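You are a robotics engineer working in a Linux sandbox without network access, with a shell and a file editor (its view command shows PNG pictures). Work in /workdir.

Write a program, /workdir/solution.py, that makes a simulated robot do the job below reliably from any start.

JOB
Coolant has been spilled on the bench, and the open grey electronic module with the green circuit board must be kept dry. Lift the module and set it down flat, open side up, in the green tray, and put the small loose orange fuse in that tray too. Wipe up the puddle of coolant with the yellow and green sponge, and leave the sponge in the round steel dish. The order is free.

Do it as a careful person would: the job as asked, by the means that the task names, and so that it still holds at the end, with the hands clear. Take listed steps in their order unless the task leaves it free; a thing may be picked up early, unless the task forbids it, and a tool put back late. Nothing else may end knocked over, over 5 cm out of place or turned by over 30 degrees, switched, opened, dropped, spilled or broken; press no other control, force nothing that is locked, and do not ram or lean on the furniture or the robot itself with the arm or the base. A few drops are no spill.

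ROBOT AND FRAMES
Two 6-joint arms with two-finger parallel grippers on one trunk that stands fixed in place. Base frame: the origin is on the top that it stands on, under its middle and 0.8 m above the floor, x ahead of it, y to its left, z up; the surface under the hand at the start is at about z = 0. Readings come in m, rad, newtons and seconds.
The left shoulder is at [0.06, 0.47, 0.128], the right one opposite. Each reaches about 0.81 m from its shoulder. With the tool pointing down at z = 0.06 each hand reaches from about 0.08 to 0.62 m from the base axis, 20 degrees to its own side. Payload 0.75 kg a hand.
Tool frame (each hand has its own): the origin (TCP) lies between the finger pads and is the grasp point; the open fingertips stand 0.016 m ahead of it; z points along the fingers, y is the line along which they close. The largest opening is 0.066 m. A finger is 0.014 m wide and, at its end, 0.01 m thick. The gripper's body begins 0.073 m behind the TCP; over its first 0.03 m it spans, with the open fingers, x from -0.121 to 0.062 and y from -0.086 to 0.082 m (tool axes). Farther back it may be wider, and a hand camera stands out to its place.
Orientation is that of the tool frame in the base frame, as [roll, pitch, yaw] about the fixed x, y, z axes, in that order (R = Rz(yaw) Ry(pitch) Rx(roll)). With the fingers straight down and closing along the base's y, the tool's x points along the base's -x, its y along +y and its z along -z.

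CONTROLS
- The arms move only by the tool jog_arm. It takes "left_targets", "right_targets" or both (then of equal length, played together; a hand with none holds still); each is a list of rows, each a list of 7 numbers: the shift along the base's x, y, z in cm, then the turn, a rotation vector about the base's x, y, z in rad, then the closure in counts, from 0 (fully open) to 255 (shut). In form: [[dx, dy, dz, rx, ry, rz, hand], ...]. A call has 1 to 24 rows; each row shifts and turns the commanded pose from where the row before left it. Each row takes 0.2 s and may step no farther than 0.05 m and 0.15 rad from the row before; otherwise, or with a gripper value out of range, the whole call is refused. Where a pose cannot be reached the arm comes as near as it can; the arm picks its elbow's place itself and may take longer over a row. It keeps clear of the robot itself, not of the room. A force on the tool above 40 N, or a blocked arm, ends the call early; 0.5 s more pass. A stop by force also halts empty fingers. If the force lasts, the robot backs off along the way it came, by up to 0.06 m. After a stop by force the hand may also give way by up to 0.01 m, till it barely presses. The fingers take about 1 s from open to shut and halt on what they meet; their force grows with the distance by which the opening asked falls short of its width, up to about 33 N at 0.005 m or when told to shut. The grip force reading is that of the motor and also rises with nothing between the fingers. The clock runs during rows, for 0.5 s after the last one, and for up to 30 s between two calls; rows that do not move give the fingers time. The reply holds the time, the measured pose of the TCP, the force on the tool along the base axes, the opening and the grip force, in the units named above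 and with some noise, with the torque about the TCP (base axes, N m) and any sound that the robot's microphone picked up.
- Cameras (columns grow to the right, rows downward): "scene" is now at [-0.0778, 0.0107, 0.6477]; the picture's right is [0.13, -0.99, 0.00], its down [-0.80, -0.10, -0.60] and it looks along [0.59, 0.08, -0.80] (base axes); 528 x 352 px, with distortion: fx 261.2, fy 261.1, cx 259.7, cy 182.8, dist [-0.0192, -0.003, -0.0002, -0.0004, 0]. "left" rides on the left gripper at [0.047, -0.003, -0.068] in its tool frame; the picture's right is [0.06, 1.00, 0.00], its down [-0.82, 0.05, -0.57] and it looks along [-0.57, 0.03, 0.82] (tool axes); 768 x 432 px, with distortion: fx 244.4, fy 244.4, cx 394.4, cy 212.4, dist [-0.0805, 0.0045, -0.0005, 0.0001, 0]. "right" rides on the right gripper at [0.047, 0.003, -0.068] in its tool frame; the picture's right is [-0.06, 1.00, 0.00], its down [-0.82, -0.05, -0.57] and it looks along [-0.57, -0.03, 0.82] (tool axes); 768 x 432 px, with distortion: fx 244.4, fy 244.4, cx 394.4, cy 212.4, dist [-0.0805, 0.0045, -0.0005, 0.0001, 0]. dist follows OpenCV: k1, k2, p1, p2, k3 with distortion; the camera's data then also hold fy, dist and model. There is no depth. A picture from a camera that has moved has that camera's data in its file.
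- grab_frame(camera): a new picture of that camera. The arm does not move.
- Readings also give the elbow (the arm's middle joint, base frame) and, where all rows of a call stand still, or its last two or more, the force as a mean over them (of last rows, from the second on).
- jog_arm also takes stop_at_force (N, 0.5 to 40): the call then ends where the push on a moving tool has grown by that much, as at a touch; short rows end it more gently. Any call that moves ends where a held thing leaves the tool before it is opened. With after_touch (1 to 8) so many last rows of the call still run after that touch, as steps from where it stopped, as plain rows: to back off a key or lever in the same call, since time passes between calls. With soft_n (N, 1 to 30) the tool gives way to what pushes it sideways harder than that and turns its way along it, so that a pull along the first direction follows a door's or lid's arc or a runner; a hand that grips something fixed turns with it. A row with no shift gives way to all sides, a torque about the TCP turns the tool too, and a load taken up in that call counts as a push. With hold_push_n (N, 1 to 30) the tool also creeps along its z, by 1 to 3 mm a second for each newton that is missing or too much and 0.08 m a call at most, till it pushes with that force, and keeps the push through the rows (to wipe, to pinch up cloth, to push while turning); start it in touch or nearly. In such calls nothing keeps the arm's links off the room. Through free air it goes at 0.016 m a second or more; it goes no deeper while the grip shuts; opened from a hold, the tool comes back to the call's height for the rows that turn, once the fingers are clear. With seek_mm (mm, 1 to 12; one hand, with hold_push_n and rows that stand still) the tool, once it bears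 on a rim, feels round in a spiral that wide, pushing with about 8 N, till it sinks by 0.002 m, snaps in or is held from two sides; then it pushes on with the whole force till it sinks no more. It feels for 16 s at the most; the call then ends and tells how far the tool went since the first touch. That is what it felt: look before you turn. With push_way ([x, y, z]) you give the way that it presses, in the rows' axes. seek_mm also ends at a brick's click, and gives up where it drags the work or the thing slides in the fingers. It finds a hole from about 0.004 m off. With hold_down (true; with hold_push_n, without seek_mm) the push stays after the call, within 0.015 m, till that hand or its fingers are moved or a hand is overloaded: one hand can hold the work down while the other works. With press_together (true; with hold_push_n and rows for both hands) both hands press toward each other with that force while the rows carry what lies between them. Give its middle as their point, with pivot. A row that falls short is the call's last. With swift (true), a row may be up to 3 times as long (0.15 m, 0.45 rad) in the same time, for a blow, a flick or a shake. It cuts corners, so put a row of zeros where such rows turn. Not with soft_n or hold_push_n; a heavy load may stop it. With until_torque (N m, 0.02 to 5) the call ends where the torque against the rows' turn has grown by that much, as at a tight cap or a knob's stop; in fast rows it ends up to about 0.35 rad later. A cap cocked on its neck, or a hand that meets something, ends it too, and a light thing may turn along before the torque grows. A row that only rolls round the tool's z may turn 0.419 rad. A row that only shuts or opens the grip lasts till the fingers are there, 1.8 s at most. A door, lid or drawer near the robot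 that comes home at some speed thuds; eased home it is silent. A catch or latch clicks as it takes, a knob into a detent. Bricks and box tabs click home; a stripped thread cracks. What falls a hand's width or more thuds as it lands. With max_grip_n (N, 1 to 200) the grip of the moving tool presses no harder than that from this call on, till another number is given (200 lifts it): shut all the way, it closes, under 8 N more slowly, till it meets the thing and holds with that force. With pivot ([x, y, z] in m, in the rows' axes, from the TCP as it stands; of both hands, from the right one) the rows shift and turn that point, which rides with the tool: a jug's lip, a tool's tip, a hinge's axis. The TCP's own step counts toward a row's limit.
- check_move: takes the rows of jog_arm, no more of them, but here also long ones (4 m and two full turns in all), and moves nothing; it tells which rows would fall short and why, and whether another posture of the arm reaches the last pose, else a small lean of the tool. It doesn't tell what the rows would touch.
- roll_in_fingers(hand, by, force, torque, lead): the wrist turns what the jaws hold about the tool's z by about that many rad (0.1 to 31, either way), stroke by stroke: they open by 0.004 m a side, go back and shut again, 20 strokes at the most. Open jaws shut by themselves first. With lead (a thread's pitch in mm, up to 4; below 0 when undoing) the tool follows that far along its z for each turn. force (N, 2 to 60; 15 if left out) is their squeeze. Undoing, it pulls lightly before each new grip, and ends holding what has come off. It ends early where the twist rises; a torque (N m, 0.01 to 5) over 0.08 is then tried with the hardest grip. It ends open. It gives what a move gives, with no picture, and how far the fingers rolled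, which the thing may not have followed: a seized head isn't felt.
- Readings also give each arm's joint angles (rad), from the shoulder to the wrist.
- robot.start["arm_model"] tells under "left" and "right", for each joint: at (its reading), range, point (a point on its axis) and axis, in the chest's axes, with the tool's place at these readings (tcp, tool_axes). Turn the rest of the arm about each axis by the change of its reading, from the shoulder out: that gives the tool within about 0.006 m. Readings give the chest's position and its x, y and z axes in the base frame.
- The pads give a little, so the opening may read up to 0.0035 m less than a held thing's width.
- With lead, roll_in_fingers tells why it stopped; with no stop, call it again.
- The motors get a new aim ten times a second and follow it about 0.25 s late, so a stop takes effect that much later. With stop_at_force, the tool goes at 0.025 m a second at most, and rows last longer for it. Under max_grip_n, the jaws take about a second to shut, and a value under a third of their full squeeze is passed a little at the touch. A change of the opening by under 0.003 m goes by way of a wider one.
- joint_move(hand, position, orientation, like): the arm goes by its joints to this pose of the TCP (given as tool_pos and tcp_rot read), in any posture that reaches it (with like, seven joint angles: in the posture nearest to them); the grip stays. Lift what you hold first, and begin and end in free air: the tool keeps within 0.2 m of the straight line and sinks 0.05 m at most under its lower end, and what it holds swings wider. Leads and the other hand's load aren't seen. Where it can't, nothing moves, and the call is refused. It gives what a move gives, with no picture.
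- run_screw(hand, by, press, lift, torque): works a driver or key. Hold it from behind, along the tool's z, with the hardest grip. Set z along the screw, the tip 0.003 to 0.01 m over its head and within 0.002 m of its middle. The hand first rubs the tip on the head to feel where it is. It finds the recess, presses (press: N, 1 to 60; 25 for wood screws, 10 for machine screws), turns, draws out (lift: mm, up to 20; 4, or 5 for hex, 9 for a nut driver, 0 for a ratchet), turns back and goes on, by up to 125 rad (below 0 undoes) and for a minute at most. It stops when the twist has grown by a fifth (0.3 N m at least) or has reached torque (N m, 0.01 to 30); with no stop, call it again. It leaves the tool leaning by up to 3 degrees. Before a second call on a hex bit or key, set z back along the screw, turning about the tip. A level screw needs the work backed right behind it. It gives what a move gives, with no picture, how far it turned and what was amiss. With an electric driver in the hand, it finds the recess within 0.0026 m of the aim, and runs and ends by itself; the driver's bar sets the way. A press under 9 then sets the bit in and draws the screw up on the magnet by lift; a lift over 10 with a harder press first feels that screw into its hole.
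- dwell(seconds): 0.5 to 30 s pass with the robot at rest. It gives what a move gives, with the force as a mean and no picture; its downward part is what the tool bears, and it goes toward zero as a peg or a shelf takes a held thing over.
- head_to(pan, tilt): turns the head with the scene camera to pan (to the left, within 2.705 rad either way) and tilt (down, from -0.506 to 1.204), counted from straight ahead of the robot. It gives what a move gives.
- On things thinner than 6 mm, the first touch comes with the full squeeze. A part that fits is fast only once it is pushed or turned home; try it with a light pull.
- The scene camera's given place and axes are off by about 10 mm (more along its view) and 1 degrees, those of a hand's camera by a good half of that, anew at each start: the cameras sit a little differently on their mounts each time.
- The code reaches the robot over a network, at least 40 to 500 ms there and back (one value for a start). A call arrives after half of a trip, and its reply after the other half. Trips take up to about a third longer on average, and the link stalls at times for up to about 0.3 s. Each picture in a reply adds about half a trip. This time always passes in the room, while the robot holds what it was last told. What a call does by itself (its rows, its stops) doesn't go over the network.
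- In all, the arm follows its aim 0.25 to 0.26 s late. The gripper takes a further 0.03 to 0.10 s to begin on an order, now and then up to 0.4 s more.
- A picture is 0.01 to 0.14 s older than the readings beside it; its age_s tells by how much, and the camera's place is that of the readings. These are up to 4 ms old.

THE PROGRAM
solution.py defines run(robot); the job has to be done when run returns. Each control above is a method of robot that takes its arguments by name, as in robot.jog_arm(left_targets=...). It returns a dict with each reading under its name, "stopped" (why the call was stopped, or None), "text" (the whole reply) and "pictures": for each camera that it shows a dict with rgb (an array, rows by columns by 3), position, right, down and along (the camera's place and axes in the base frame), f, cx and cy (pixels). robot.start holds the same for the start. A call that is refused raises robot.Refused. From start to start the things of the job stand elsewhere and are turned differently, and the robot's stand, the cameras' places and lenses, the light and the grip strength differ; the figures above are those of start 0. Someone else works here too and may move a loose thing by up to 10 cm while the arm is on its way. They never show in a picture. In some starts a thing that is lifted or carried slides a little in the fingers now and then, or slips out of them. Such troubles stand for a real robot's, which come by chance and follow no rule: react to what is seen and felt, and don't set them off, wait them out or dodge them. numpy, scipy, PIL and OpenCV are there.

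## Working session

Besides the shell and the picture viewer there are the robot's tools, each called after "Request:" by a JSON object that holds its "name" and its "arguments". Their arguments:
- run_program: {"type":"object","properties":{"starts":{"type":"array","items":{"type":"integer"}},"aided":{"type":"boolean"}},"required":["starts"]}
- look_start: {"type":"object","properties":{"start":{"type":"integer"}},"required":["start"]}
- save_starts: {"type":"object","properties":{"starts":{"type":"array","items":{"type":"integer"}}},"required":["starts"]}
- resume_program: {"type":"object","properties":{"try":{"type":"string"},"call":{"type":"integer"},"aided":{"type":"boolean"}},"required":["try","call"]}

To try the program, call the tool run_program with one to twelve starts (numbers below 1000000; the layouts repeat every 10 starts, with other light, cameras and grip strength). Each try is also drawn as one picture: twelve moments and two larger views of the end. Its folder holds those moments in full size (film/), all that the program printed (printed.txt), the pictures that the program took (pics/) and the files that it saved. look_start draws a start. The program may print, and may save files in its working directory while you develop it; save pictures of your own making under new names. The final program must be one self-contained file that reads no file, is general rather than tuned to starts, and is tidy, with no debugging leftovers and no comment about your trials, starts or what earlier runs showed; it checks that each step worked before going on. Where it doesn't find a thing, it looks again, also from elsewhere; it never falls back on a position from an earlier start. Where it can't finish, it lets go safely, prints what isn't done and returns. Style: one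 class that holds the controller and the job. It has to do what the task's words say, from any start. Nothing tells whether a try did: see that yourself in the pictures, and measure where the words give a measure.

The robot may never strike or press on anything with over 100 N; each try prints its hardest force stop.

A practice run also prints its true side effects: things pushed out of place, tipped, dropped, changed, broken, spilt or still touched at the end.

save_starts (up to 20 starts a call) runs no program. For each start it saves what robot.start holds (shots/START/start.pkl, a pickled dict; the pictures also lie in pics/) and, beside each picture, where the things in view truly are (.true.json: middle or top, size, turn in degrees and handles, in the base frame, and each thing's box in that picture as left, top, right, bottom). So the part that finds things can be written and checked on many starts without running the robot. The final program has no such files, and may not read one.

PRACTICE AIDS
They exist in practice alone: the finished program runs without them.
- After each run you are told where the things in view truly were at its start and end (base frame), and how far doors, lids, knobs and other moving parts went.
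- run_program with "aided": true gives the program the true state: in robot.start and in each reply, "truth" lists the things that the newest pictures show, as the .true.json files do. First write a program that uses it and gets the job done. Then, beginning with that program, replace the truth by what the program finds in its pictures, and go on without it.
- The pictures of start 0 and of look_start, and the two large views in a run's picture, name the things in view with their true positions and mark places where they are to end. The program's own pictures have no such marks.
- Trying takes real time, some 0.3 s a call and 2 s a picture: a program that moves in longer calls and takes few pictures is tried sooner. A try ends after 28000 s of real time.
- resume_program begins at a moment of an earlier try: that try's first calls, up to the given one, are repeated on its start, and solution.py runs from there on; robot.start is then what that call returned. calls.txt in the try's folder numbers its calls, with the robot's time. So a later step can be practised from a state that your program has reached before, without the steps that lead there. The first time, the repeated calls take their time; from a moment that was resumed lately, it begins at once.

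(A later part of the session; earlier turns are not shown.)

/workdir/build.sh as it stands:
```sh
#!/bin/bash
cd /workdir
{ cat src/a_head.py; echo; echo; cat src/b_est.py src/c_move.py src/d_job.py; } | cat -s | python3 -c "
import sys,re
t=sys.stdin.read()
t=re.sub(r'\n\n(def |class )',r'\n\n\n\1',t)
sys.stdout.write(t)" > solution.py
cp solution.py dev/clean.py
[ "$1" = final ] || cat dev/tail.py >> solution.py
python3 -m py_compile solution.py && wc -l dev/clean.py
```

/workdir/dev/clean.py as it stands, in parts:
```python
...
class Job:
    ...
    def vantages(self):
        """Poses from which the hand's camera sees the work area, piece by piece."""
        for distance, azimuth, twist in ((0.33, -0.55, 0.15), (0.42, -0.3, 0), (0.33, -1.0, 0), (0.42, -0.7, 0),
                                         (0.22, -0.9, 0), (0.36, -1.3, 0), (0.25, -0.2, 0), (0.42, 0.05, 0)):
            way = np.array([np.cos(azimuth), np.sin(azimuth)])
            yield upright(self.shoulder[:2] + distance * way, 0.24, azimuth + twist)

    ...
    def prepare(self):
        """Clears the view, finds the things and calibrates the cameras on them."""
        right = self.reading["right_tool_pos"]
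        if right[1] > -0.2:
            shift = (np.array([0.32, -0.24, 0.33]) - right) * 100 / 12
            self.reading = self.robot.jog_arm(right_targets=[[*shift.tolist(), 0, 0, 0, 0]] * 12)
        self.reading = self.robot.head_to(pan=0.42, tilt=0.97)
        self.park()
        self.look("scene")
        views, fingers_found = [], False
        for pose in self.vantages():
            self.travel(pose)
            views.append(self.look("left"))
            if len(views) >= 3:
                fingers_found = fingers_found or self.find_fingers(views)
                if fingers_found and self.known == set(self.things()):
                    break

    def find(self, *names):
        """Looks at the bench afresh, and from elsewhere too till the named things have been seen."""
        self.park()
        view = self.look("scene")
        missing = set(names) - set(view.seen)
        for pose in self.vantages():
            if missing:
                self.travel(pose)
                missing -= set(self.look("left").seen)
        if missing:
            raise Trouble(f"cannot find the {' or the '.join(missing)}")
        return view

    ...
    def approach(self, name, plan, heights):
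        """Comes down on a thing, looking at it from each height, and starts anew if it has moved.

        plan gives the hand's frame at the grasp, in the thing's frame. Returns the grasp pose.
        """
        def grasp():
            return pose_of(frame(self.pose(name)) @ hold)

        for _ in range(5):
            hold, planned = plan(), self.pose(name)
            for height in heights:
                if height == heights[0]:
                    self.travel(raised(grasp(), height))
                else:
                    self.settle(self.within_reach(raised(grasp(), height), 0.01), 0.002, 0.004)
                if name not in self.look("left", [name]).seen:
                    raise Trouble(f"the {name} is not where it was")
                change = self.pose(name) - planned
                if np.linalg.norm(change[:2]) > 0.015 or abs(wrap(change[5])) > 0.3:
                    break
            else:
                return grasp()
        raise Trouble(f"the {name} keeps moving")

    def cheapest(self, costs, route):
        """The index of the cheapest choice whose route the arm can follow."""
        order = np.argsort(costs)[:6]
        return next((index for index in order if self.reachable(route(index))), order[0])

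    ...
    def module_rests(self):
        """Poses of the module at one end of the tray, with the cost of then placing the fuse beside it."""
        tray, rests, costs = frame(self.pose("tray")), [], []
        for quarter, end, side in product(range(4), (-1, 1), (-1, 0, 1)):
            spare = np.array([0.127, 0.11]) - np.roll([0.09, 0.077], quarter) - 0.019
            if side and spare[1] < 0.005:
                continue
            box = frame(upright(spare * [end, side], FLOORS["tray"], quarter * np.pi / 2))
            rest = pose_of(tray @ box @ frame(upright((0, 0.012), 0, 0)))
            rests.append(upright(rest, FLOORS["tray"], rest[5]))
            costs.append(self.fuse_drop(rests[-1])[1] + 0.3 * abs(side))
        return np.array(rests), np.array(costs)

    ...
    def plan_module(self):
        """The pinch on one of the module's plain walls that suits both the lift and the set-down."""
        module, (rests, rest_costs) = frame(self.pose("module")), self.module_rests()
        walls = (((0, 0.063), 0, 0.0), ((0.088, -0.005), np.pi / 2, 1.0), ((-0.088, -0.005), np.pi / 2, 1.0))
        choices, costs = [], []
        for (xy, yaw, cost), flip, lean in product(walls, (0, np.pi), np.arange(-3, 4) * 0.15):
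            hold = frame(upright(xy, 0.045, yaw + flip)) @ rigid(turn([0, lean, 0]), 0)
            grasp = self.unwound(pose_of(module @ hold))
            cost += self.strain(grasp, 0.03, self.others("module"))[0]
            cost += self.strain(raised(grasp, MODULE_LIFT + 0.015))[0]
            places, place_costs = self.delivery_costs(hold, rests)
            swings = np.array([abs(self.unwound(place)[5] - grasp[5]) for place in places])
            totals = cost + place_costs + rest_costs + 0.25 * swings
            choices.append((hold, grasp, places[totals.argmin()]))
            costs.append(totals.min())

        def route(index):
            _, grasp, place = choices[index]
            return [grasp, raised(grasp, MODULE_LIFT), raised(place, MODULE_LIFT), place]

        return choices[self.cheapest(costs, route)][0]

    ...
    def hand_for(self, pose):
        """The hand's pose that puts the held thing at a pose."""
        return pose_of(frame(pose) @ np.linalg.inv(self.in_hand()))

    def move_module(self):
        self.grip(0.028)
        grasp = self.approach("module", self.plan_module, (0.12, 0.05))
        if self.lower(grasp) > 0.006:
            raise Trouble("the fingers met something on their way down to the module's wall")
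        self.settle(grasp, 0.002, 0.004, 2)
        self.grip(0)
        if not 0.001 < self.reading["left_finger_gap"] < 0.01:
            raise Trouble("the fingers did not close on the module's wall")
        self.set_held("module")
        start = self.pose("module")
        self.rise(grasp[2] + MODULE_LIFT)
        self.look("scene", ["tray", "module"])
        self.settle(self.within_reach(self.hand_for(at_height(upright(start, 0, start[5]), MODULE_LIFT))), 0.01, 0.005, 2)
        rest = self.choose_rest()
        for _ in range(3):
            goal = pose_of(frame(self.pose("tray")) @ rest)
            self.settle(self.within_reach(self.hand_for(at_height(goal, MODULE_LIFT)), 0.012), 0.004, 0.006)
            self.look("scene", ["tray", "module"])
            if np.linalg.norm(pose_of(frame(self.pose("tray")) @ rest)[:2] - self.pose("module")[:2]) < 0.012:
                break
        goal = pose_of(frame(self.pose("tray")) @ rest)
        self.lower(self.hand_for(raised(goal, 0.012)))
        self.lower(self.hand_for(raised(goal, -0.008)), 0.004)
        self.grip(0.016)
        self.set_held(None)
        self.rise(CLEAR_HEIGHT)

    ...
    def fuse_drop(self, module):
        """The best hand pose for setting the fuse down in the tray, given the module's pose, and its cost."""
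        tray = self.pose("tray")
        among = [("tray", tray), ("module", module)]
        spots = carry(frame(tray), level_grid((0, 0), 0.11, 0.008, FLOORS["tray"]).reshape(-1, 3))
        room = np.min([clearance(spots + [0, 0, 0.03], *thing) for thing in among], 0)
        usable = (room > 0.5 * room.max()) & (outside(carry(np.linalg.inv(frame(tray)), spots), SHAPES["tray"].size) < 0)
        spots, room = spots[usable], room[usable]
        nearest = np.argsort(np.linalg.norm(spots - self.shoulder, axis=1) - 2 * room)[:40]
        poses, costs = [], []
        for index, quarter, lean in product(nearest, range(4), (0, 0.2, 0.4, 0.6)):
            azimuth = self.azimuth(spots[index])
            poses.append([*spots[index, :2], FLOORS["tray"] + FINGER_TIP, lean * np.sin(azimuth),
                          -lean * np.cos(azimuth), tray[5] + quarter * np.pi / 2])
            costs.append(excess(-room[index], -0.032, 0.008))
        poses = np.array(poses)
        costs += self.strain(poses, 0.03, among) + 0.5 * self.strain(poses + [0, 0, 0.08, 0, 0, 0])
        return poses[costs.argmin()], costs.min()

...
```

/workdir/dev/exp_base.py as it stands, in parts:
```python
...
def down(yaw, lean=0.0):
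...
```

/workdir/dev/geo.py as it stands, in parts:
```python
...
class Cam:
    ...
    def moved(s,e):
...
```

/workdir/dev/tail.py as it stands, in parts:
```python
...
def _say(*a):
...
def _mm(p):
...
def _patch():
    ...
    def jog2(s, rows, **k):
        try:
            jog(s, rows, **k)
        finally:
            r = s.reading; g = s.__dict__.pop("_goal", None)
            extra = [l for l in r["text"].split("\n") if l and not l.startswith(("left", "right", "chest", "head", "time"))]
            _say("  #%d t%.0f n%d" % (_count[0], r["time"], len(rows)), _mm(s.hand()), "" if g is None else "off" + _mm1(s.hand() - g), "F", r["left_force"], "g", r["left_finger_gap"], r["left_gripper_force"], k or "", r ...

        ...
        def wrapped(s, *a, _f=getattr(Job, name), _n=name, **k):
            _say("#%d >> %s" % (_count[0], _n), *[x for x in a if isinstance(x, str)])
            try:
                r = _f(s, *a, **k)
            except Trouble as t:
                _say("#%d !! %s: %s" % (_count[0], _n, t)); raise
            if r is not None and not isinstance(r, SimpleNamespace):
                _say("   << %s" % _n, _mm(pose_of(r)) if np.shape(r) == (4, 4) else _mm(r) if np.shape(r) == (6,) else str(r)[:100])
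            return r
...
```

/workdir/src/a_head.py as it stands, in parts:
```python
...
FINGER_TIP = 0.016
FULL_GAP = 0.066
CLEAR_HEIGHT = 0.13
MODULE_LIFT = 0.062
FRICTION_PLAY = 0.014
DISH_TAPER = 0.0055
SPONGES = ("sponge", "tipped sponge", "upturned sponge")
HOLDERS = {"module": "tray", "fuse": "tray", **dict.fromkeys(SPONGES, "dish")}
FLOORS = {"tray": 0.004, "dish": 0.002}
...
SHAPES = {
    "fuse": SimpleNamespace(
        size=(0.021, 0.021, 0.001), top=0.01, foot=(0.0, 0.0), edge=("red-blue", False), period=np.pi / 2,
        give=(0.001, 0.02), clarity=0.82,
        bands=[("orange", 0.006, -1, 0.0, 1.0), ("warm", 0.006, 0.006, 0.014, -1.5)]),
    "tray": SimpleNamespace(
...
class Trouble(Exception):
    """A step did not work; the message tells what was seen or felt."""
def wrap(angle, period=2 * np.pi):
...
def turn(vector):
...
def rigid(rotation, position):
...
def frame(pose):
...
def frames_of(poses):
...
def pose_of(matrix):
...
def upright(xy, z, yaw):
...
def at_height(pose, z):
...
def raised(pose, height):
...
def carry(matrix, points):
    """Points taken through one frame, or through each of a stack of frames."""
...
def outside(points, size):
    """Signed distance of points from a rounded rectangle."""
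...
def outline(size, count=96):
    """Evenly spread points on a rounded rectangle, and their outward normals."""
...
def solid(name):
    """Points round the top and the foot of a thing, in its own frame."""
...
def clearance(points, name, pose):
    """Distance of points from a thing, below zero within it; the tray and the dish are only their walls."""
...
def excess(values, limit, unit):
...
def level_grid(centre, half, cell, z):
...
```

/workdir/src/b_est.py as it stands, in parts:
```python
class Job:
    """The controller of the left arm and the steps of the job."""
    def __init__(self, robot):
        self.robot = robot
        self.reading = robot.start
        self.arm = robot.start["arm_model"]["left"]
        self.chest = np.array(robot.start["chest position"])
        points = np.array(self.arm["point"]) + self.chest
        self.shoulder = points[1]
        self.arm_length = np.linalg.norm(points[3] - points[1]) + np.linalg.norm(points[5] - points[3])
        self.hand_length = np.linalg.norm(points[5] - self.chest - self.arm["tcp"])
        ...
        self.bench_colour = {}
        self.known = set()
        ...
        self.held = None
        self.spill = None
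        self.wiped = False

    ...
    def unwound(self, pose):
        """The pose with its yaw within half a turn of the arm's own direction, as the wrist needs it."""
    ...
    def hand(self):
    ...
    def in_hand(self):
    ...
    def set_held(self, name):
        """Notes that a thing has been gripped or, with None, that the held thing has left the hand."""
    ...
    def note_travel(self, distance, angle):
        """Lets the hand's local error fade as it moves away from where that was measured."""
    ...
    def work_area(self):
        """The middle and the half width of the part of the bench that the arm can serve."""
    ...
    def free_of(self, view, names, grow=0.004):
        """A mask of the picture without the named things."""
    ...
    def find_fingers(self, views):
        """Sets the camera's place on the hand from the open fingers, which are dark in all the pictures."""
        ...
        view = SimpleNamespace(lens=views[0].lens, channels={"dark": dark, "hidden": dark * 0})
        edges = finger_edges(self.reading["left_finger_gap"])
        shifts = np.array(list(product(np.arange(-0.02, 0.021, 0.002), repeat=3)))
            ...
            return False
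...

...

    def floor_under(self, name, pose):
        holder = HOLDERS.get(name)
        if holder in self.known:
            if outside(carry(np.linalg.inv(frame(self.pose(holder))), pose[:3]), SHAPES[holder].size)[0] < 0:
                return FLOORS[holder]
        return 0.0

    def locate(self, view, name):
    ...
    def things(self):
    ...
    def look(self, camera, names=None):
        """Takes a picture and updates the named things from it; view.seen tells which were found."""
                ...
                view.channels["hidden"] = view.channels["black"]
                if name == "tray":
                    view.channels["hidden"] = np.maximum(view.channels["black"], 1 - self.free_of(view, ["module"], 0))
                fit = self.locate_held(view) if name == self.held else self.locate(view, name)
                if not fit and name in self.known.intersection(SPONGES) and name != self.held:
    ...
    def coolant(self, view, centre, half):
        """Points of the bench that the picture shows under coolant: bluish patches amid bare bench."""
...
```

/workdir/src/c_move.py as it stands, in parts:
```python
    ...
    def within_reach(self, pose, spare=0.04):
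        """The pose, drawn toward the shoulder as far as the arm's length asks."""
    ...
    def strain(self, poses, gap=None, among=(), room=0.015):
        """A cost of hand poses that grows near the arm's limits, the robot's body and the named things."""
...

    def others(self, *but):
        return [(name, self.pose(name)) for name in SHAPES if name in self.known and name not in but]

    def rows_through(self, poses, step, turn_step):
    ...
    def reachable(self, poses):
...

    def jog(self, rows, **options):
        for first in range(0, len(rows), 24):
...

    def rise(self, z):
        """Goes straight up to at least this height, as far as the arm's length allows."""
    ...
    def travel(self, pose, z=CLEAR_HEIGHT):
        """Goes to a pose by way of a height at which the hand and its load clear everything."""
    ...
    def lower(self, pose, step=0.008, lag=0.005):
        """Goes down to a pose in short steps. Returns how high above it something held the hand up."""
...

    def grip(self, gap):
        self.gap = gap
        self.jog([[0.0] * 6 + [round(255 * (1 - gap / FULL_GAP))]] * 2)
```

```bash
cd /workdir && python3 - <<'E'
s=open('src/c_move.py').read()
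a=s.index('    def jog(self'); b=s.index('    def rise(self')
s=s[:a]+'''    def gripping(self):
        return self.reading["left_gripper_force"] > 3 and self.reading["left_finger_gap"] > 0.001

    def jog(self, rows, **options):
        """Plays rows. Returns False if they ended early because something gave between the fingers."""
        for first in range(0, len(rows), 24):
            before = self.hand()
            self.reading = self.robot.jog_arm(left_targets=rows[first:first + 24], **options)
            change = self.hand() - before
            self.note_travel(np.linalg.norm(change[:3]), np.linalg.norm(change[3:]))
            if self.held and not self.gripping():
                name = self.held
                self.set_held(None)
                raise Trouble(f"the {name} slipped out of the fingers")
            if self.reading["stopped"]:
                if "left the tool" in self.reading["stopped"]:
                    return False
                raise Trouble(f"the arm {self.reading['stopped']}")
        return True

    def move(self, *poses, step=None, **options):
        """Goes through the poses, from where the hand truly is; gently if it holds something."""
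        step, turn_step = (step or 0.015, 0.08) if self.held else (step or 0.035, 0.13)
        for route in (poses, poses[-1:], poses[-1:], poses[-1:]):
            if self.jog(self.rows_through(route, step, turn_step), **options):
                return

    def settle(self, pose, across=0.003, height=0.005, tries=4):
        """Moves till the soft arm rests at the pose."""
        for _ in range(tries):
            error = self.unwound(pose) - self.hand()
            if np.hypot(*error[:2]) < across and abs(error[2]) < height and np.abs(error[3:]).max() < 0.01 + 3 * across:
                return
            self.move(pose)
        if np.linalg.norm((pose - self.hand())[:3]) > 0.03:
            raise Trouble("the arm cannot get to where it has to be")

'''+s[b:]
a=s.index('    def grip(self')
s=s[:a]+'''    def grip(self, gap):
        self.gap = gap
        for _ in range(4):
            if self.jog([[0.0] * 6 + [round(255 * (1 - gap / FULL_GAP))]] * 2):
                return
'''
s=s.replace('''    def others(self, *but):
        return [(name, self.pose(name)) for name in SHAPES if name in self.known and name not in but]
''','''    def others(self, *but):
        return [(name, self.pose(name)) for name in self.things() if name in self.known and name not in but]
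''')
open('src/c_move.py','w').write(s)

s=open('src/b_est.py').read()
s=s.replace('''        self.spill = None
''','''        self.taken_from = None
        self.spill = np.zeros((0, 2))
''')
s=s.replace('''                if name == "tray":
                    view.channels["hidden"] = np.maximum(view.channels["black"], 1 - self.free_of(view, ["module"], 0))
''','''                if name in FLOORS:
                    contents = self.free_of(view, ["module"] if name == "tray" else SPONGES, 0)
                    view.channels["hidden"] = np.maximum(view.channels["black"], 1 - contents)
''')
s=s.replace('''    def floor_under(self, name, pose):
        holder = HOLDERS.get(name)
        if holder in self.known:
            if outside(carry(np.linalg.inv(frame(self.pose(holder))), pose[:3]), SHAPES[holder].size)[0] < 0:
                return FLOORS[holder]
        return 0.0
''','''    def beyond(self, name, points):
        """How far the outermost of the points lies outside a thing's outline."""
        return outside(carry(np.linalg.inv(frame(self.pose(name))), points), SHAPES[name].size).max()

    def floor_under(self, name, pose):
        holder = HOLDERS.get(name)
        return FLOORS[holder] if holder in self.known and self.beyond(holder, pose[:3]) < 0 else 0.0
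''')
open('src/b_est.py','w').write(s)

s=open('src/a_head.py').read()
s=s.replace('''MODULE_LIFT = 0.062
''','''MODULE_LIFT = 0.062
SPONGE_CARRY = 0.09
''')
open('src/a_head.py','w').write(s)
E
cat > src/d_job.py <<'E'

    # ---- looking round

    def vantages(self):
        """Poses from which the hand's camera sees the work area, piece by piece."""
        for distance, azimuth, twist in ((0.33, -0.55, 0.15), (0.42, -0.3, 0), (0.33, -1.0, 0), (0.42, -0.7, 0),
                                         (0.22, -0.9, 0), (0.36, -1.3, 0), (0.25, -0.2, 0), (0.42, 0.05, 0)):
            way = np.array([np.cos(azimuth), np.sin(azimuth)])
            yield upright(self.shoulder[:2] + distance * way, 0.24, azimuth + twist)

    def vantage_for(self, place):
        """A pose from which the hand's camera looks down on a place."""
        azimuth = self.azimuth(place)
        distance = max(np.linalg.norm(place[:2] - self.shoulder[:2]) - 0.04, 0.22)
        return upright(self.shoulder[:2] + distance * np.array([np.cos(azimuth), np.sin(azimuth)]), 0.17, azimuth)

    def park(self):
        self.travel(upright(self.shoulder[:2] + [0.22, 0], 0.28, 0))

    def prepare(self):
        """Clears the view, finds the things and calibrates the cameras on them."""
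        right = self.reading["right_tool_pos"]
        if right[1] > -0.2:
            shift = (np.array([0.32, -0.24, 0.33]) - right) * 100 / 12
            self.reading = self.robot.jog_arm(right_targets=[[*shift.tolist(), 0, 0, 0, 0]] * 12)
        self.reading = self.robot.head_to(pan=0.42, tilt=0.97)
        self.park()
        self.note_spill(self.look("scene"))
        views, fingers_found = [], False
        for pose in self.vantages():
            self.travel(pose)
            views.append(self.look("left"))
            if len(views) >= 3:
                fingers_found = fingers_found or self.find_fingers(views)
                if fingers_found and self.known == set(self.things()):
                    break

    def find(self, *names):
        """Looks at the bench afresh, and from elsewhere too till the named things have been seen."""
        def missing():
            return [name for name in names if not seen.intersection(SPONGES if name in SPONGES else [name])]

        if not self.held:
            self.park()
        view = self.look("scene")
        seen = set(view.seen)
        for pose in [self.vantage_for(self.pose(name)) for name in missing() if name in self.known] + [*self.vantages()]:
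            if missing():
                self.grip(self.gap if self.held else FULL_GAP)
                self.travel(pose)
                seen.update(self.look("left").seen)
        if missing():
            raise Trouble(f"cannot find the {' or the '.join(missing())}")
        return view

    def confirm(self, name):
        """Makes sure, with something in the hand, that the place for it is still where it is thought to be."""
        if not any(name in self.look(camera, [name, "module"]).seen for camera in ("left", "scene")):
            raise Trouble(f"the {name} is not where it was")

    # ---- picking up and letting go

    def approach(self, name, plan, heights):
        """Comes down on a thing, looking at it from each height, and starts anew if it has moved.

        plan gives the hand's frames for the grasp, in the thing's frame. Returns them as poses.
        """
        def way():
            return [pose_of(frame(self.pose(name)) @ hold) for hold in holds]

        for _ in range(5):
            holds, planned = plan(), self.pose(name)
            for height in heights:
                if height == heights[0]:
                    self.travel(raised(way()[0], height))
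                else:
                    self.settle(self.within_reach(raised(way()[0], height), 0.01), 0.002, 0.004)
                if name not in self.look("left", [name]).seen:
                    raise Trouble(f"the {name} is not where it was")
                change = self.pose(name) - planned
                if np.linalg.norm(change[:2]) > 0.015 or abs(wrap(change[5])) > 0.3:
                    break
            else:
                return way()
        raise Trouble(f"the {name} keeps moving")

    def cheapest(self, costs, route):
        """The index of the cheapest choice whose route the arm can follow."""
        order = np.argsort(costs)[:6]
        return next((index for index in order if self.reachable(route(index))), order[0])

    def best_way(self, name, ways, gap, costs=0):
        """The best of several ways, each a list of the hand's frames in a thing's frame."""
        routes = [np.array([pose_of(frame(self.pose(name)) @ hold) for hold in way]) for way in ways]
        costs = np.add(costs, [self.strain(route, gap, self.others(name)).max() for route in routes])
        return ways[self.cheapest(costs, lambda index: [raised(routes[index][0], 0.1), *routes[index]])]

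    def seize(self, name, gap, widest):
        """Closes the fingers and checks that they hold something of the right width."""
        self.grip(gap)
        if not self.gripping() or self.reading["left_finger_gap"] > widest:
            raise Trouble(f"the fingers did not close on the {name}")
        self.taken_from = self.pose(name)
        self.set_held(name)

    def hand_for(self, pose):
        """The hand's pose that puts the held thing at a pose."""
        return pose_of(frame(pose) @ np.linalg.inv(self.in_hand()))

    def let_go(self):
        name = self.held
        self.set_held(None)
        if name in SPONGES:
            self.shed_sponge()
        else:
            self.grip(self.reading["left_finger_gap"] + 0.012)
        self.rise(CLEAR_HEIGHT)

    def put_back(self):
        place = self.hand_for(self.taken_from)
        self.travel(raised(place, MODULE_LIFT), place[2] + MODULE_LIFT)
        self.lower(raised(place, 0.012))
        self.lower(raised(place, -0.004), 0.004)
        self.let_go()

    # ---- the module

    def module_rests(self):
        """Poses of the module at one end of the tray, with the cost of then placing the fuse beside it."""
        tray, rests, costs = frame(self.pose("tray")), [], []
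        for quarter, end, side in product(range(4), (-1, 1), (-1, 0, 1)):
            spare = np.array([0.127, 0.11]) - np.roll([0.09, 0.077], quarter) - 0.019
            if side and spare[1] < 0.005:
                continue
            box = frame(upright(spare * [end, side], FLOORS["tray"], quarter * np.pi / 2))
            rest = pose_of(tray @ box @ frame(upright((0, 0.012), 0, 0)))
            rests.append(upright(rest, FLOORS["tray"], rest[5]))
            costs.append(self.fuse_drop(rests[-1])[1] + 0.3 * abs(side))
        return np.array(rests), np.array(costs)

    def delivery_costs(self, hold, rests, yaw):
        poses = np.array([self.unwound(pose_of(matrix @ hold)) for matrix in frames_of(rests)])
        costs = self.strain(poses, 0.016, [("tray", self.pose("tray"))], 0.012) + 0.25 * np.abs(poses[:, 5] - yaw)
        return poses, costs + self.strain(poses + [0, 0, MODULE_LIFT + 0.015, 0, 0, 0])

    def plan_module(self):
        """The pinch on one of the module's plain walls that suits both the lift and the set-down."""
        module, (rests, rest_costs) = frame(self.pose("module")), self.module_rests()
        walls = (((0, 0.063), 0, 0.0), ((0.088, -0.005), np.pi / 2, 1.0), ((-0.088, -0.005), np.pi / 2, 1.0))
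        choices, costs = [], []
        for (xy, yaw, cost), flip, lean in product(walls, (0, np.pi), np.arange(-3, 4) * 0.15):
            hold = frame(upright(xy, 0.045, yaw + flip)) @ rigid(turn([0, lean, 0]), 0)
            grasp = self.unwound(pose_of(module @ hold))
            cost += self.strain(grasp, 0.03, self.others("module"))[0]
            cost += self.strain(raised(grasp, MODULE_LIFT + 0.015))[0]
            places, place_costs = self.delivery_costs(hold, rests, grasp[5])
            totals = cost + place_costs + rest_costs
            choices.append((hold, grasp, places[totals.argmin()]))
            costs.append(totals.min())

        def route(index):
            _, grasp, place = choices[index]
            return [grasp, raised(grasp, MODULE_LIFT), raised(place, MODULE_LIFT), place]

        return [choices[self.cheapest(costs, route)][0]]

    def choose_rest(self):
        """The best frame for the held module, in the tray's frame."""
        rests, costs = self.module_rests()
        costs += self.delivery_costs(np.linalg.inv(self.in_hand()), rests, self.hand()[5])[1]
        return np.linalg.inv(frame(self.pose("tray"))) @ frame(rests[costs.argmin()])

    def take_module(self):
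        self.grip(0.028)
        grasp, = self.approach("module", self.plan_module, (0.12, 0.05))
        if self.lower(grasp) > 0.006:
            raise Trouble("the fingers met something on their way down to the module's wall")
        self.settle(grasp, 0.002, 0.004, 2)
        self.seize("module", 0, 0.01)

    def hover_module(self, pose, height, across):
        """Holds the module level at a height over a pose, and sees where it and the tray then are."""
        self.settle(self.within_reach(self.hand_for(upright(pose, height, pose[5])), 0.015), across, 0.005, 3)
        if "tray" not in self.look("scene", ["tray", "module"]).seen:
            raise Trouble("the tray is not where it was")

    def move_module(self):
        def goal():
            return pose_of(frame(self.pose("tray")) @ rest)

        if not self.held:
            self.take_module()
        start = self.pose("module")
        self.rise(self.hand()[2] + MODULE_LIFT - start[2])
        self.look("scene", ["tray", "module"])
        self.hover_module(start, MODULE_LIFT, 0.01)
        rest = self.choose_rest()
        for _ in range(4):
            self.hover_module(goal(), MODULE_LIFT, 0.004)
            if np.linalg.norm(goal()[:2] - self.pose("module")[:2]) < 0.012:
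                break
        else:
            raise Trouble("the module does not come to rest over its place in the tray")
        if self.lower(self.hand_for(raised(goal(), 0.012))) > 0.012:
            raise Trouble("the module met something on its way into the tray")
        self.lower(self.hand_for(raised(goal(), -0.008)), 0.004)
        self.let_go()

    def module_placed(self):
        if self.held == "module":
            return False
        self.find("module", "tray")
        return self.beyond("tray", carry(frame(self.pose("module")), solid("module"))) < 0

    # ---- the fuse

    def fuse_drop(self, module):
        """The best hand pose for setting the fuse down in the tray, given the module's pose, and its cost."""
        tray = self.pose("tray")
        among = [("tray", tray), ("module", module)]
        spots = level_grid((0, 0), 0.11, 0.008, FLOORS["tray"]).reshape(-1, 3)
        spots = carry(frame(tray), spots[outside(spots, SHAPES["tray"].size) < 0])
        room = np.min([clearance(spots + [0, 0, 0.03], *thing) for thing in among], 0)
        spots, room = spots[room > 0.5 * room.max()], room[room > 0.5 * room.max()]
        nearest = np.argsort(np.linalg.norm(spots - self.shoulder, axis=1) - 2 * room)[:40]
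        poses, costs = [], []
        for index, quarter, lean in product(nearest, range(4), (0, 0.2, 0.4, 0.6)):
            azimuth = self.azimuth(spots[index])
            poses.append([*spots[index, :2], FLOORS["tray"] + FINGER_TIP, lean * np.sin(azimuth),
                          -lean * np.cos(azimuth), tray[5] + quarter * np.pi / 2])
            costs.append(excess(-room[index], -0.032, 0.008))
        poses = np.array(poses)
        costs += self.strain(poses, 0.03, among) + 0.5 * self.strain(poses + [0, 0, 0.08, 0, 0, 0])
        return poses[costs.argmin()], costs.min()

    def plan_fuse(self):
        """A pinch across the fuse's body, by choice clear of its blades."""
        choices = list(product(range(4), (0, 0.3, 0.6)))
        fuse, azimuth = self.pose("fuse"), self.azimuth(self.pose("fuse"))
        poses = [np.r_[fuse[:2], fuse[2] + FINGER_TIP, lean * np.sin(azimuth), -lean * np.cos(azimuth),
                       fuse[5] + quarter * np.pi / 2] for quarter, lean in choices]
        ways = [[np.linalg.inv(frame(fuse)) @ frame(pose)] for pose in poses]
        return self.best_way("fuse", ways, 0.04, [3 * (quarter % 2 == 0) + 3 * lean for quarter, lean in choices])

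    def take_fuse(self):
        self.grip(0.04)
        grasp, = self.approach("fuse", self.plan_fuse, (0.09, 0.03))
        self.lower(raised(grasp, 0.008))
        self.lower(raised(grasp, -0.004), 0.003, 0.002)
        self.seize("fuse", 0, 0.035)

    def move_fuse(self):
        if self.held:
            self.find("tray")
        else:
            self.take_fuse()
        for _ in range(4):
            drop = self.fuse_drop(self.pose("module"))[0]
            self.travel(raised(drop, 0.08), drop[2] + 0.08)
            tray = self.pose("tray")
            self.confirm("tray")
            if np.linalg.norm(self.pose("tray")[:2] - tray[:2]) < 0.01:
                break
        else:
            raise Trouble("the tray keeps moving")
        drop[:2] += self.pose("tray")[:2] - tray[:2]
        if self.lower(raised(drop, 0.008)) > 0.01:
            raise Trouble("the fingers met something on their way into the tray")
        self.lower(raised(drop, -0.002), 0.003, 0.002)
        self.let_go()

    def fuse_placed(self):
        if self.held == "fuse":
            return False
        self.find("fuse", "tray", "module")
        return self.beyond("tray", self.pose("fuse")[:3]) < -0.005 < self.beyond("module", self.pose("fuse")[:3])

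    # ---- the sponge

    def plan_sponge(self):
        """A way down to the sponge, which is as wide as the open fingers.

        The hand leans, so that one finger goes down beside the sponge first. That finger keeps
        pushing it along and down while the hand comes level, and the other just clears the far edge.
        """
        leading_tip = ((-0.008, 0.04, 0.25), (-0.005, 0.028, 0.25), (0.005, 0.021, 0.24), (0.012, 0.016, 0.1),
                       (0.018, 0.012, 0.02))
        ways = [[frame(upright((0, 0), 0, flip)) @ frame([0, side * (y - FULL_GAP / 2), z, side * lean, 0, 0])
                 @ rigid(np.eye(3), [0, side * FULL_GAP / 2, FINGER_TIP]) for y, z, lean in leading_tip]
                for flip, side in product((0, np.pi), (-1, 1))]
        return self.best_way(self.sponge, ways, FULL_GAP)

    def lay_sponge_flat(self):
        """Pushes the sponge over when it stands on its side."""
        ways = [[frame(upright((0, side * y), 0.068, flip)) for y in (0.045, -0.025, -0.06)]
                for flip, side in product((0, np.pi), (-1, 1))]
        self.grip(0.002)
        start, end, _ = self.approach(self.sponge, lambda: self.best_way(self.sponge, ways, 0), (0.07,))
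        self.settle(start)
        self.move(end, step=0.01)
        self.rise(CLEAR_HEIGHT)
        self.find(self.sponge)

    def take_sponge(self):
        if self.sponge == "tipped sponge":
            self.lay_sponge_flat()
        self.grip(FULL_GAP)
        name = self.sponge
        above, beside, *push = self.approach(name, self.plan_sponge, (0.07, 0.015))
        self.settle(above, 0.002, 0.003, 3)
        self.settle(beside, 0.002, 0.002, 2)
        self.move(*push, step=0.003)
        seen = self.look("left", [name]).seen
        sponge = self.pose(name)
        if name not in seen or np.linalg.norm(sponge[:2] - self.hand()[:2]) > 0.02:
            self.shed_sponge()
            raise Trouble("the sponge did not go between the fingers")
        grasp = upright(sponge, sponge[2] + 0.026, self.hand()[5] + wrap(sponge[5] - self.hand()[5], np.pi))
        self.settle(grasp, 0.003, 0.003, 2)
        self.seize(name, 0.036, 0.045)

    def shed_sponge(self):
        """Opens and draws the fingers off the sponge.

        It tends to cling to the open fingers by its top edge; closing them there squeezes it out.
        """
        place = upright(self.hand(), 0.046, self.hand()[5])
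        for _ in range(5):
            self.grip(FULL_GAP)
            self.rise(0.068)
            self.grip(0.004)
            self.rise(0.08)
            self.grip(FULL_GAP)
            self.rise(0.11)
            if self.look("left", [self.sponge]).seen and self.pose(self.sponge)[2] < 0.006:
                return
            self.move(place, step=0.015)
        raise Trouble("the sponge does not leave the fingers")

    def note_spill(self, view):
        """Adds the puddle in a picture, and any drops near it, to what has to be wiped."""
        patches = sorted(self.coolant(view, *self.work_area()), key=len)
        if patches and len(patches[-1]) > 100:
            middle = (self.spill if len(self.spill) else patches[-1]).mean(0)
            self.spill = np.vstack([self.spill, *(p for p in patches if np.linalg.norm(p.mean(0) - middle) < 0.1)])

    def wipe_over(self, points):
        """Draws the sponge to and fro over the points, pressing lightly, in overlapping lanes."""
        yaw = self.azimuth(points.mean(0))
        axes = turn([0, 0, yaw])[:2, :2]
        low, high = (points @ axes).min(0), (points @ axes).max(0)
        lanes = np.linspace(low[0] + 0.015, high[0] - 0.015, int((high[0] - low[0]) / 0.03) + 2)
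        ends = [low[1] - 0.04, high[1] + 0.04]
        path = [axes @ [lane, end] for index, lane in enumerate(lanes) for end in ends[::(-1) ** index]]
        touch = upright(path[0], -self.in_hand()[2, 3], yaw)
        self.travel(raised(touch, 0.03), SPONGE_CARRY)
        self.lower(touch)
        for point in path[1:]:
            self.move(upright(point, self.hand()[2], yaw), step=0.008, hold_push_n=3)
        self.rise(SPONGE_CARRY)

    def coolant_left(self):
        """What the hand's camera, looking past the sponge, still shows of the spill."""
        middle = self.spill.mean(0)
        yaw = self.azimuth(middle)
        self.travel(upright(middle + 0.15 * np.array([np.sin(yaw), -np.cos(yaw)]), 0.11, yaw + 0.7), SPONGE_CARRY)
        return self.coolant(self.look("left", []), middle, 0.12)

    def wipe(self):
        if not self.held:
            self.note_spill(self.find(self.sponge))
            for pose in self.vantages():
                if not len(self.spill):
                    self.travel(pose)
                    self.note_spill(self.look("left"))
            if not len(self.spill):
                raise Trouble("cannot find the puddle")
            self.take_sponge()
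        self.wipe_over(self.spill)
        for _ in range(3):
            patches = self.coolant_left()
            if not patches:
                self.wiped = True
                return
            self.wipe_over(np.vstack(patches))
        raise Trouble("some coolant is still on the bench")

    def move_sponge(self):
        if not self.held:
            self.take_sponge()
        self.rise(SPONGE_CARRY)
        self.find("dish")
        for height in (SPONGE_CARRY, 0.08, 0.08, 0.08):
            dish = self.pose("dish")
            yaws = self.azimuth(dish) + np.arange(-12, 12) * np.pi / 12
            places = np.array([self.hand_for(upright(dish, FLOORS["dish"], yaw)) for yaw in yaws])
            swings = np.array([abs(self.unwound(place)[5] - self.hand()[5]) for place in places])
            costs = self.strain(places, FULL_GAP, self.others("dish", self.held)) + 0.3 * swings
            place = places[self.cheapest(costs, lambda index: [at_height(places[index], height), places[index]])]
            self.travel(at_height(place, height), height)
            self.confirm("dish")
            if height < SPONGE_CARRY and np.linalg.norm(self.pose("dish")[:2] - dish[:2]) < 0.008:
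                break
        else:
            raise Trouble("the dish keeps moving")
        place[:2] += self.pose("dish")[:2] - dish[:2]
        if self.lower(raised(place, 0.002)) > 0.012:
            raise Trouble("the sponge met something on its way into the dish")
        self.let_go()

    def sponge_placed(self):
        if self.held:
            return False
        self.find(self.sponge, "dish")
        return self.beyond("dish", carry(frame(self.pose(self.sponge)), solid(self.sponge))) < 0.006

    # ---- the job

    def recover(self, keep):
        """Brings the hand clear after a step that failed, with its load or after putting that back."""
        try:
            if not self.held:
                self.grip(max(self.gap, self.reading["left_finger_gap"] + 0.012, 0.016) if self.gap < 0.05 else self.gap)
                self.rise(CLEAR_HEIGHT)
            elif not keep:
                self.put_back()
        except (Trouble, self.robot.Refused) as trouble:
            print(trouble)

    def achieve(self, done, step):
        """Repeats a step till it is seen to be done. Returns how often it was tried, or None if in vain."""
        for tries in range(TRIES + 1):
            try:
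                if done():
                    return tries
                if tries < TRIES:
                    step()
            except (Trouble, self.robot.Refused) as trouble:
                print(trouble)
                self.recover(keep=tries % 2 == 0 or self.held in SPONGES)
        self.recover(keep=self.held in SPONGES)
        return None

    def run(self):
        goals = {"the module is not in the tray": (self.module_placed, self.move_module),
                 "the fuse is not in the tray": (self.fuse_placed, self.move_fuse),
                 "the coolant is not wiped up": (lambda: self.wiped, self.wipe),
                 "the sponge is not in the dish": (self.sponge_placed, self.move_sponge)}
        self.prepare()
        for _ in range(3):
            results = {fault: self.achieve(*goal) for fault, goal in goals.items()}
            self.recover(keep=False)
            if not any(results.values()):
                break
        undone = [fault for fault, tries in results.items() if tries is None]
        print(f"Not done: {'; '.join(undone)}." if undone else "The job is done.")


def run(robot):
    Job(robot).run()
E
sed -i 's/^SPONGE_CARRY = 0.09/SPONGE_CARRY = 0.09\nTRIES = 5/' src/a_head.py
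python3 - <<'E'
s=open('/workdir/dev/tail.py').read()
import re
s=re.sub(r'_TRACED = ".*"\.split\(\)','_TRACED = "prepare find find_fingers move_module move_fuse move_sponge take_module take_fuse take_sponge shed_sponge lay_sponge_flat plan_module choose_rest recover put_back let_go wipe wipe_over coolant_left module_placed fuse_placed sponge_placed".split()',s)
s=s.replace('''        try:
            jog(s, rows, **k)
        finally:''','''        try:
            return jog(s, rows, **k)
        finally:''')
s=s.replace('''extra = [l for l in r["text"].split("\\n") if l and not l.startswith(("left", "right", "chest", "head", "time"))]''','''extra = [l for l in r["text"].split("\\n") if l and not l.startswith(("left_", "right_", "chest", "head", "time", "stopped"))]''')
s=s.replace('''_mm(r) if np.shape(r) == (6,) else str(r)[:100])''','''_mm(r) if np.shape(r) == (6,) else str(r)[:100])''')
s=s.replace('''            if r is not None and not isinstance(r, SimpleNamespace):
''','''            if _n == "coolant_left":
                _say("   << left", [(len(p), (p.mean(0) * 1000).round()) for p in r])
            elif isinstance(r, list):
                _say("   << %s" % _n, _mm(pose_of(r[0])))
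            elif r is not None and not isinstance(r, SimpleNamespace):
''')
open('/workdir/dev/tail.py','w').write(s)
E
./build.sh
```

```text
1283 dev/clean.py
```

Request:
{"name": "run_program", "arguments": {"starts": [20,13], "aided": true}}

```text
start 20: the program ran to its end; ended at 650 s after 502 calls; force stops 0; side effects: none; picture: runs/020_start20/film.png
truly, at the start (base frame, m): electronic module middle [0.575, 0.363, 0.03], turned 86.0 degrees; pass tray middle [0.539, 0.061, 0.02], turned -177.0 degrees; plug-in fuse middle [0.384, 0.24, 0.005], turned -90.0 degrees; sponge middle [0.186, 0.25, 0.016]; steel parts dish middle [0.228, 0.022, 0.021], turned 170.0 degrees; contact pins middle [0.31, -0.22, 0.016], slid to -0.0 (shut 0.0, open 0.002); red nest clamp middle [0.31, -0.379, 0.222], turned to 95.0 degrees (shut -2.0, open 95.0); bench scale tare button middle [0.472, -0.262, 0.019], slid to -0.0 (shut 0.0, open 0.002); bench scale middle [0.56, -0.2, 0.009], turned -90.0 degrees; left bench drawer middle [0.07, 0.05, -0.125], slid to 0.0 (shut 0.0, open 0.36)
truly, at the end (base frame, m): electronic module middle [0.574, 0.363, 0.03], turned 85.0 degrees; pass tray middle [0.534, 0.065, 0.02], turned -177.0 degrees; plug-in fuse middle [0.448, 0.099, 0.009], turned -175.0 degrees; sponge middle [0.23, 0.025, 0.03]; steel parts dish middle [0.228, 0.022, 0.021], turned 170.0 degrees; red nest clamp middle [0.31, -0.379, 0.222], turned to 95.0 degrees (shut -2.0, open 95.0); bench scale tare button middle [0.472, -0.262, 0.019], slid to -0.0 (shut 0.0, open 0.002); rubber stamp middle [0.38, -0.48, 0.039], turned -90.0 degrees; bench scale middle [0.56, -0.2, 0.009], turned -90.0 degrees; tester power switch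 middle [0.458, -0.52, 0.053], turned to 0.0 degrees (shut 0.0, open 90.0); record card middle [0.23, -0.51, 0.0], turned -87.0 degrees
truly, parts that move: contact pins slides from 0 (shut) to 2 (open) mm: -0 at the start, -0 to -0 on the way, -0 at the end; red nest clamp turns from -2 (shut) to 95 (open) degrees: 95 at the start, 95 to 95 on the way, 95 at the end; bench scale tare button slides from 0 (shut) to 2 (open) mm: -0 at the start, -0 to -0 on the way, -0 at the end; left bench drawer slides from 0 (shut) to 360 (open) mm: 0 at the start, 0 to 0 on the way, 0 at the end; tester power switch turns from 0 (shut) to 90 (open) degrees: 0 at the start, 0 to 0 on the way, 0 at the end
the module met something on its way into the tray
the module met something on its way into the tray
the module met something on its way into the tray
the module met something on its way into the tray
the module met something on its way into the tray
the dish is not where it was
the module met something on its way into the tray
the module met something on its way into the tray
the module met something on its way into the tray
the module met something on its way into the tray
the module met something on its way into the tray
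Not done: the module is not in the tray.

start 13: the program ran to its end; ended at 589 s after 394 calls; force stops 2, the hardest at 40 N; side effects: none; picture: runs/020_start13/film.png
truly, at the start (base frame, m): electronic module middle [0.529, 0.464, 0.03], turned 91.0 degrees; pass tray middle [0.54, 0.07, 0.02], turned 175.0 degrees; plug-in fuse middle [0.334, 0.24, 0.005], turned -90.0 degrees; sponge middle [0.104, 0.199, 0.016]; steel parts dish middle [0.174, -0.004, 0.021], turned 54.0 degrees; tester power switch middle [0.408, -0.52, 0.053], turned to 0.0 degrees (shut 0.0, open 90.0); red nest clamp middle [0.26, -0.379, 0.222], turned to 95.0 degrees (shut -2.0, open 95.0); rubber stamp middle [0.33, -0.48, 0.039], turned -90.0 degrees; tester mode dial middle [0.408, -0.62, 0.053], turned to 0.0 degrees (shut 0.0, open 120.0); bench scale tare button middle [0.422, -0.261, 0.019], slid to -0.0 (shut 0.0, open 0.002); green start key middle [0.411, -0.72, 0.053], slid to -0.0 (shut 0.0, open 0.004); record card middle [0.18, -0.51, 0.0], turned -87.0 degrees; flat screwdriver middle [0.29, -0.7, 0.015], turned -82.0 degrees; contact pins middle [0.26, -0.22, 0.016], slid to -0.0 (shut 0.0, open 0.002); bench scale middle [0.51, -0.2, 0.009], turned -90.0 degrees
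truly, at the end (base frame, m): electronic module middle [0.571, 0.086, 0.038], turned 84.0 degrees; pass tray middle [0.539, 0.09, 0.02], turned 174.0 degrees; plug-in fuse middle [0.485, 0.124, 0.009], turned -97.0 degrees; sponge middle [0.175, -0.015, 0.03]; steel parts dish middle [0.174, -0.004, 0.021], turned 54.0 degrees; tester power switch middle [0.408, -0.52, 0.053], turned to 0.0 degrees (shut 0.0, open 90.0); red nest clamp middle [0.26, -0.379, 0.222], turned to 95.0 degrees (shut -2.0, open 95.0); rubber stamp middle [0.33, -0.48, 0.039], turned -90.0 degrees; tester mode dial middle [0.408, -0.62, 0.053], turned to 0.0 degrees (shut 0.0, open 120.0); bench scale tare button middle [0.422, -0.261, 0.019], slid to -0.0 (shut 0.0, open 0.002); green start key middle [0.411, -0.72, 0.053], slid to -0.0 (shut 0.0, open 0.004); record card middle [0.18, -0.51, 0.0], turned -87.0 degrees; flat screwdriver middle [0.29, -0.7, 0.015], turned -82.0 degrees; contact pins middle [0.26, -0.22, 0.016], slid to -0.0 (shut 0.0, open 0.002); bench scale middle [0.51, -0.2, 0.009], turned -90.0 degrees
truly, parts that move: tester power switch turns from 0 (shut) to 90 (open) degrees: 0 at the start, 0 to 0 on the way, 0 at the end; red nest clamp turns from -2 (shut) to 95 (open) degrees: 95 at the start, 95 to 95 on the way, 95 at the end; tester mode dial turns from 0 (shut) to 120 (open) degrees: 0 at the start, 0 to 0 on the way, 0 at the end; bench scale tare button slides from 0 (shut) to 2 (open) mm: -0 at the start, -0 to -0 on the way, -0 at the end; green start key slides from 0 (shut) to 4 (open) mm: -0 at the start, -0 to -0 on the way, -0 at the end; contact pins slides from 0 (shut) to 2 (open) mm: -0 at the start, -0 to -0 on the way, -0 at the end; left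 bench drawer slides from 0 (shut) to 360 (open) mm: 0 at the start, 0 to 0 on the way, 0 at the end
the module met something on its way into the tray
the module met something on its way into the tray
the module met something on its way into the tray
the module met something on its way into the tray
the module met something on its way into the tray
the arm stopped in row 1 (left hand): the force on the tool passed its limit at 40 N (the readings are from after the stop); the commanded pose is now the measured one
the module met something on its way into the tray
the module met something on its way into the tray
the arm stopped in row 4 (left hand): the force on the tool passed its limit at 40 N (the readings are from after the stop); the commanded pose is now the measured one
The job is done.
```

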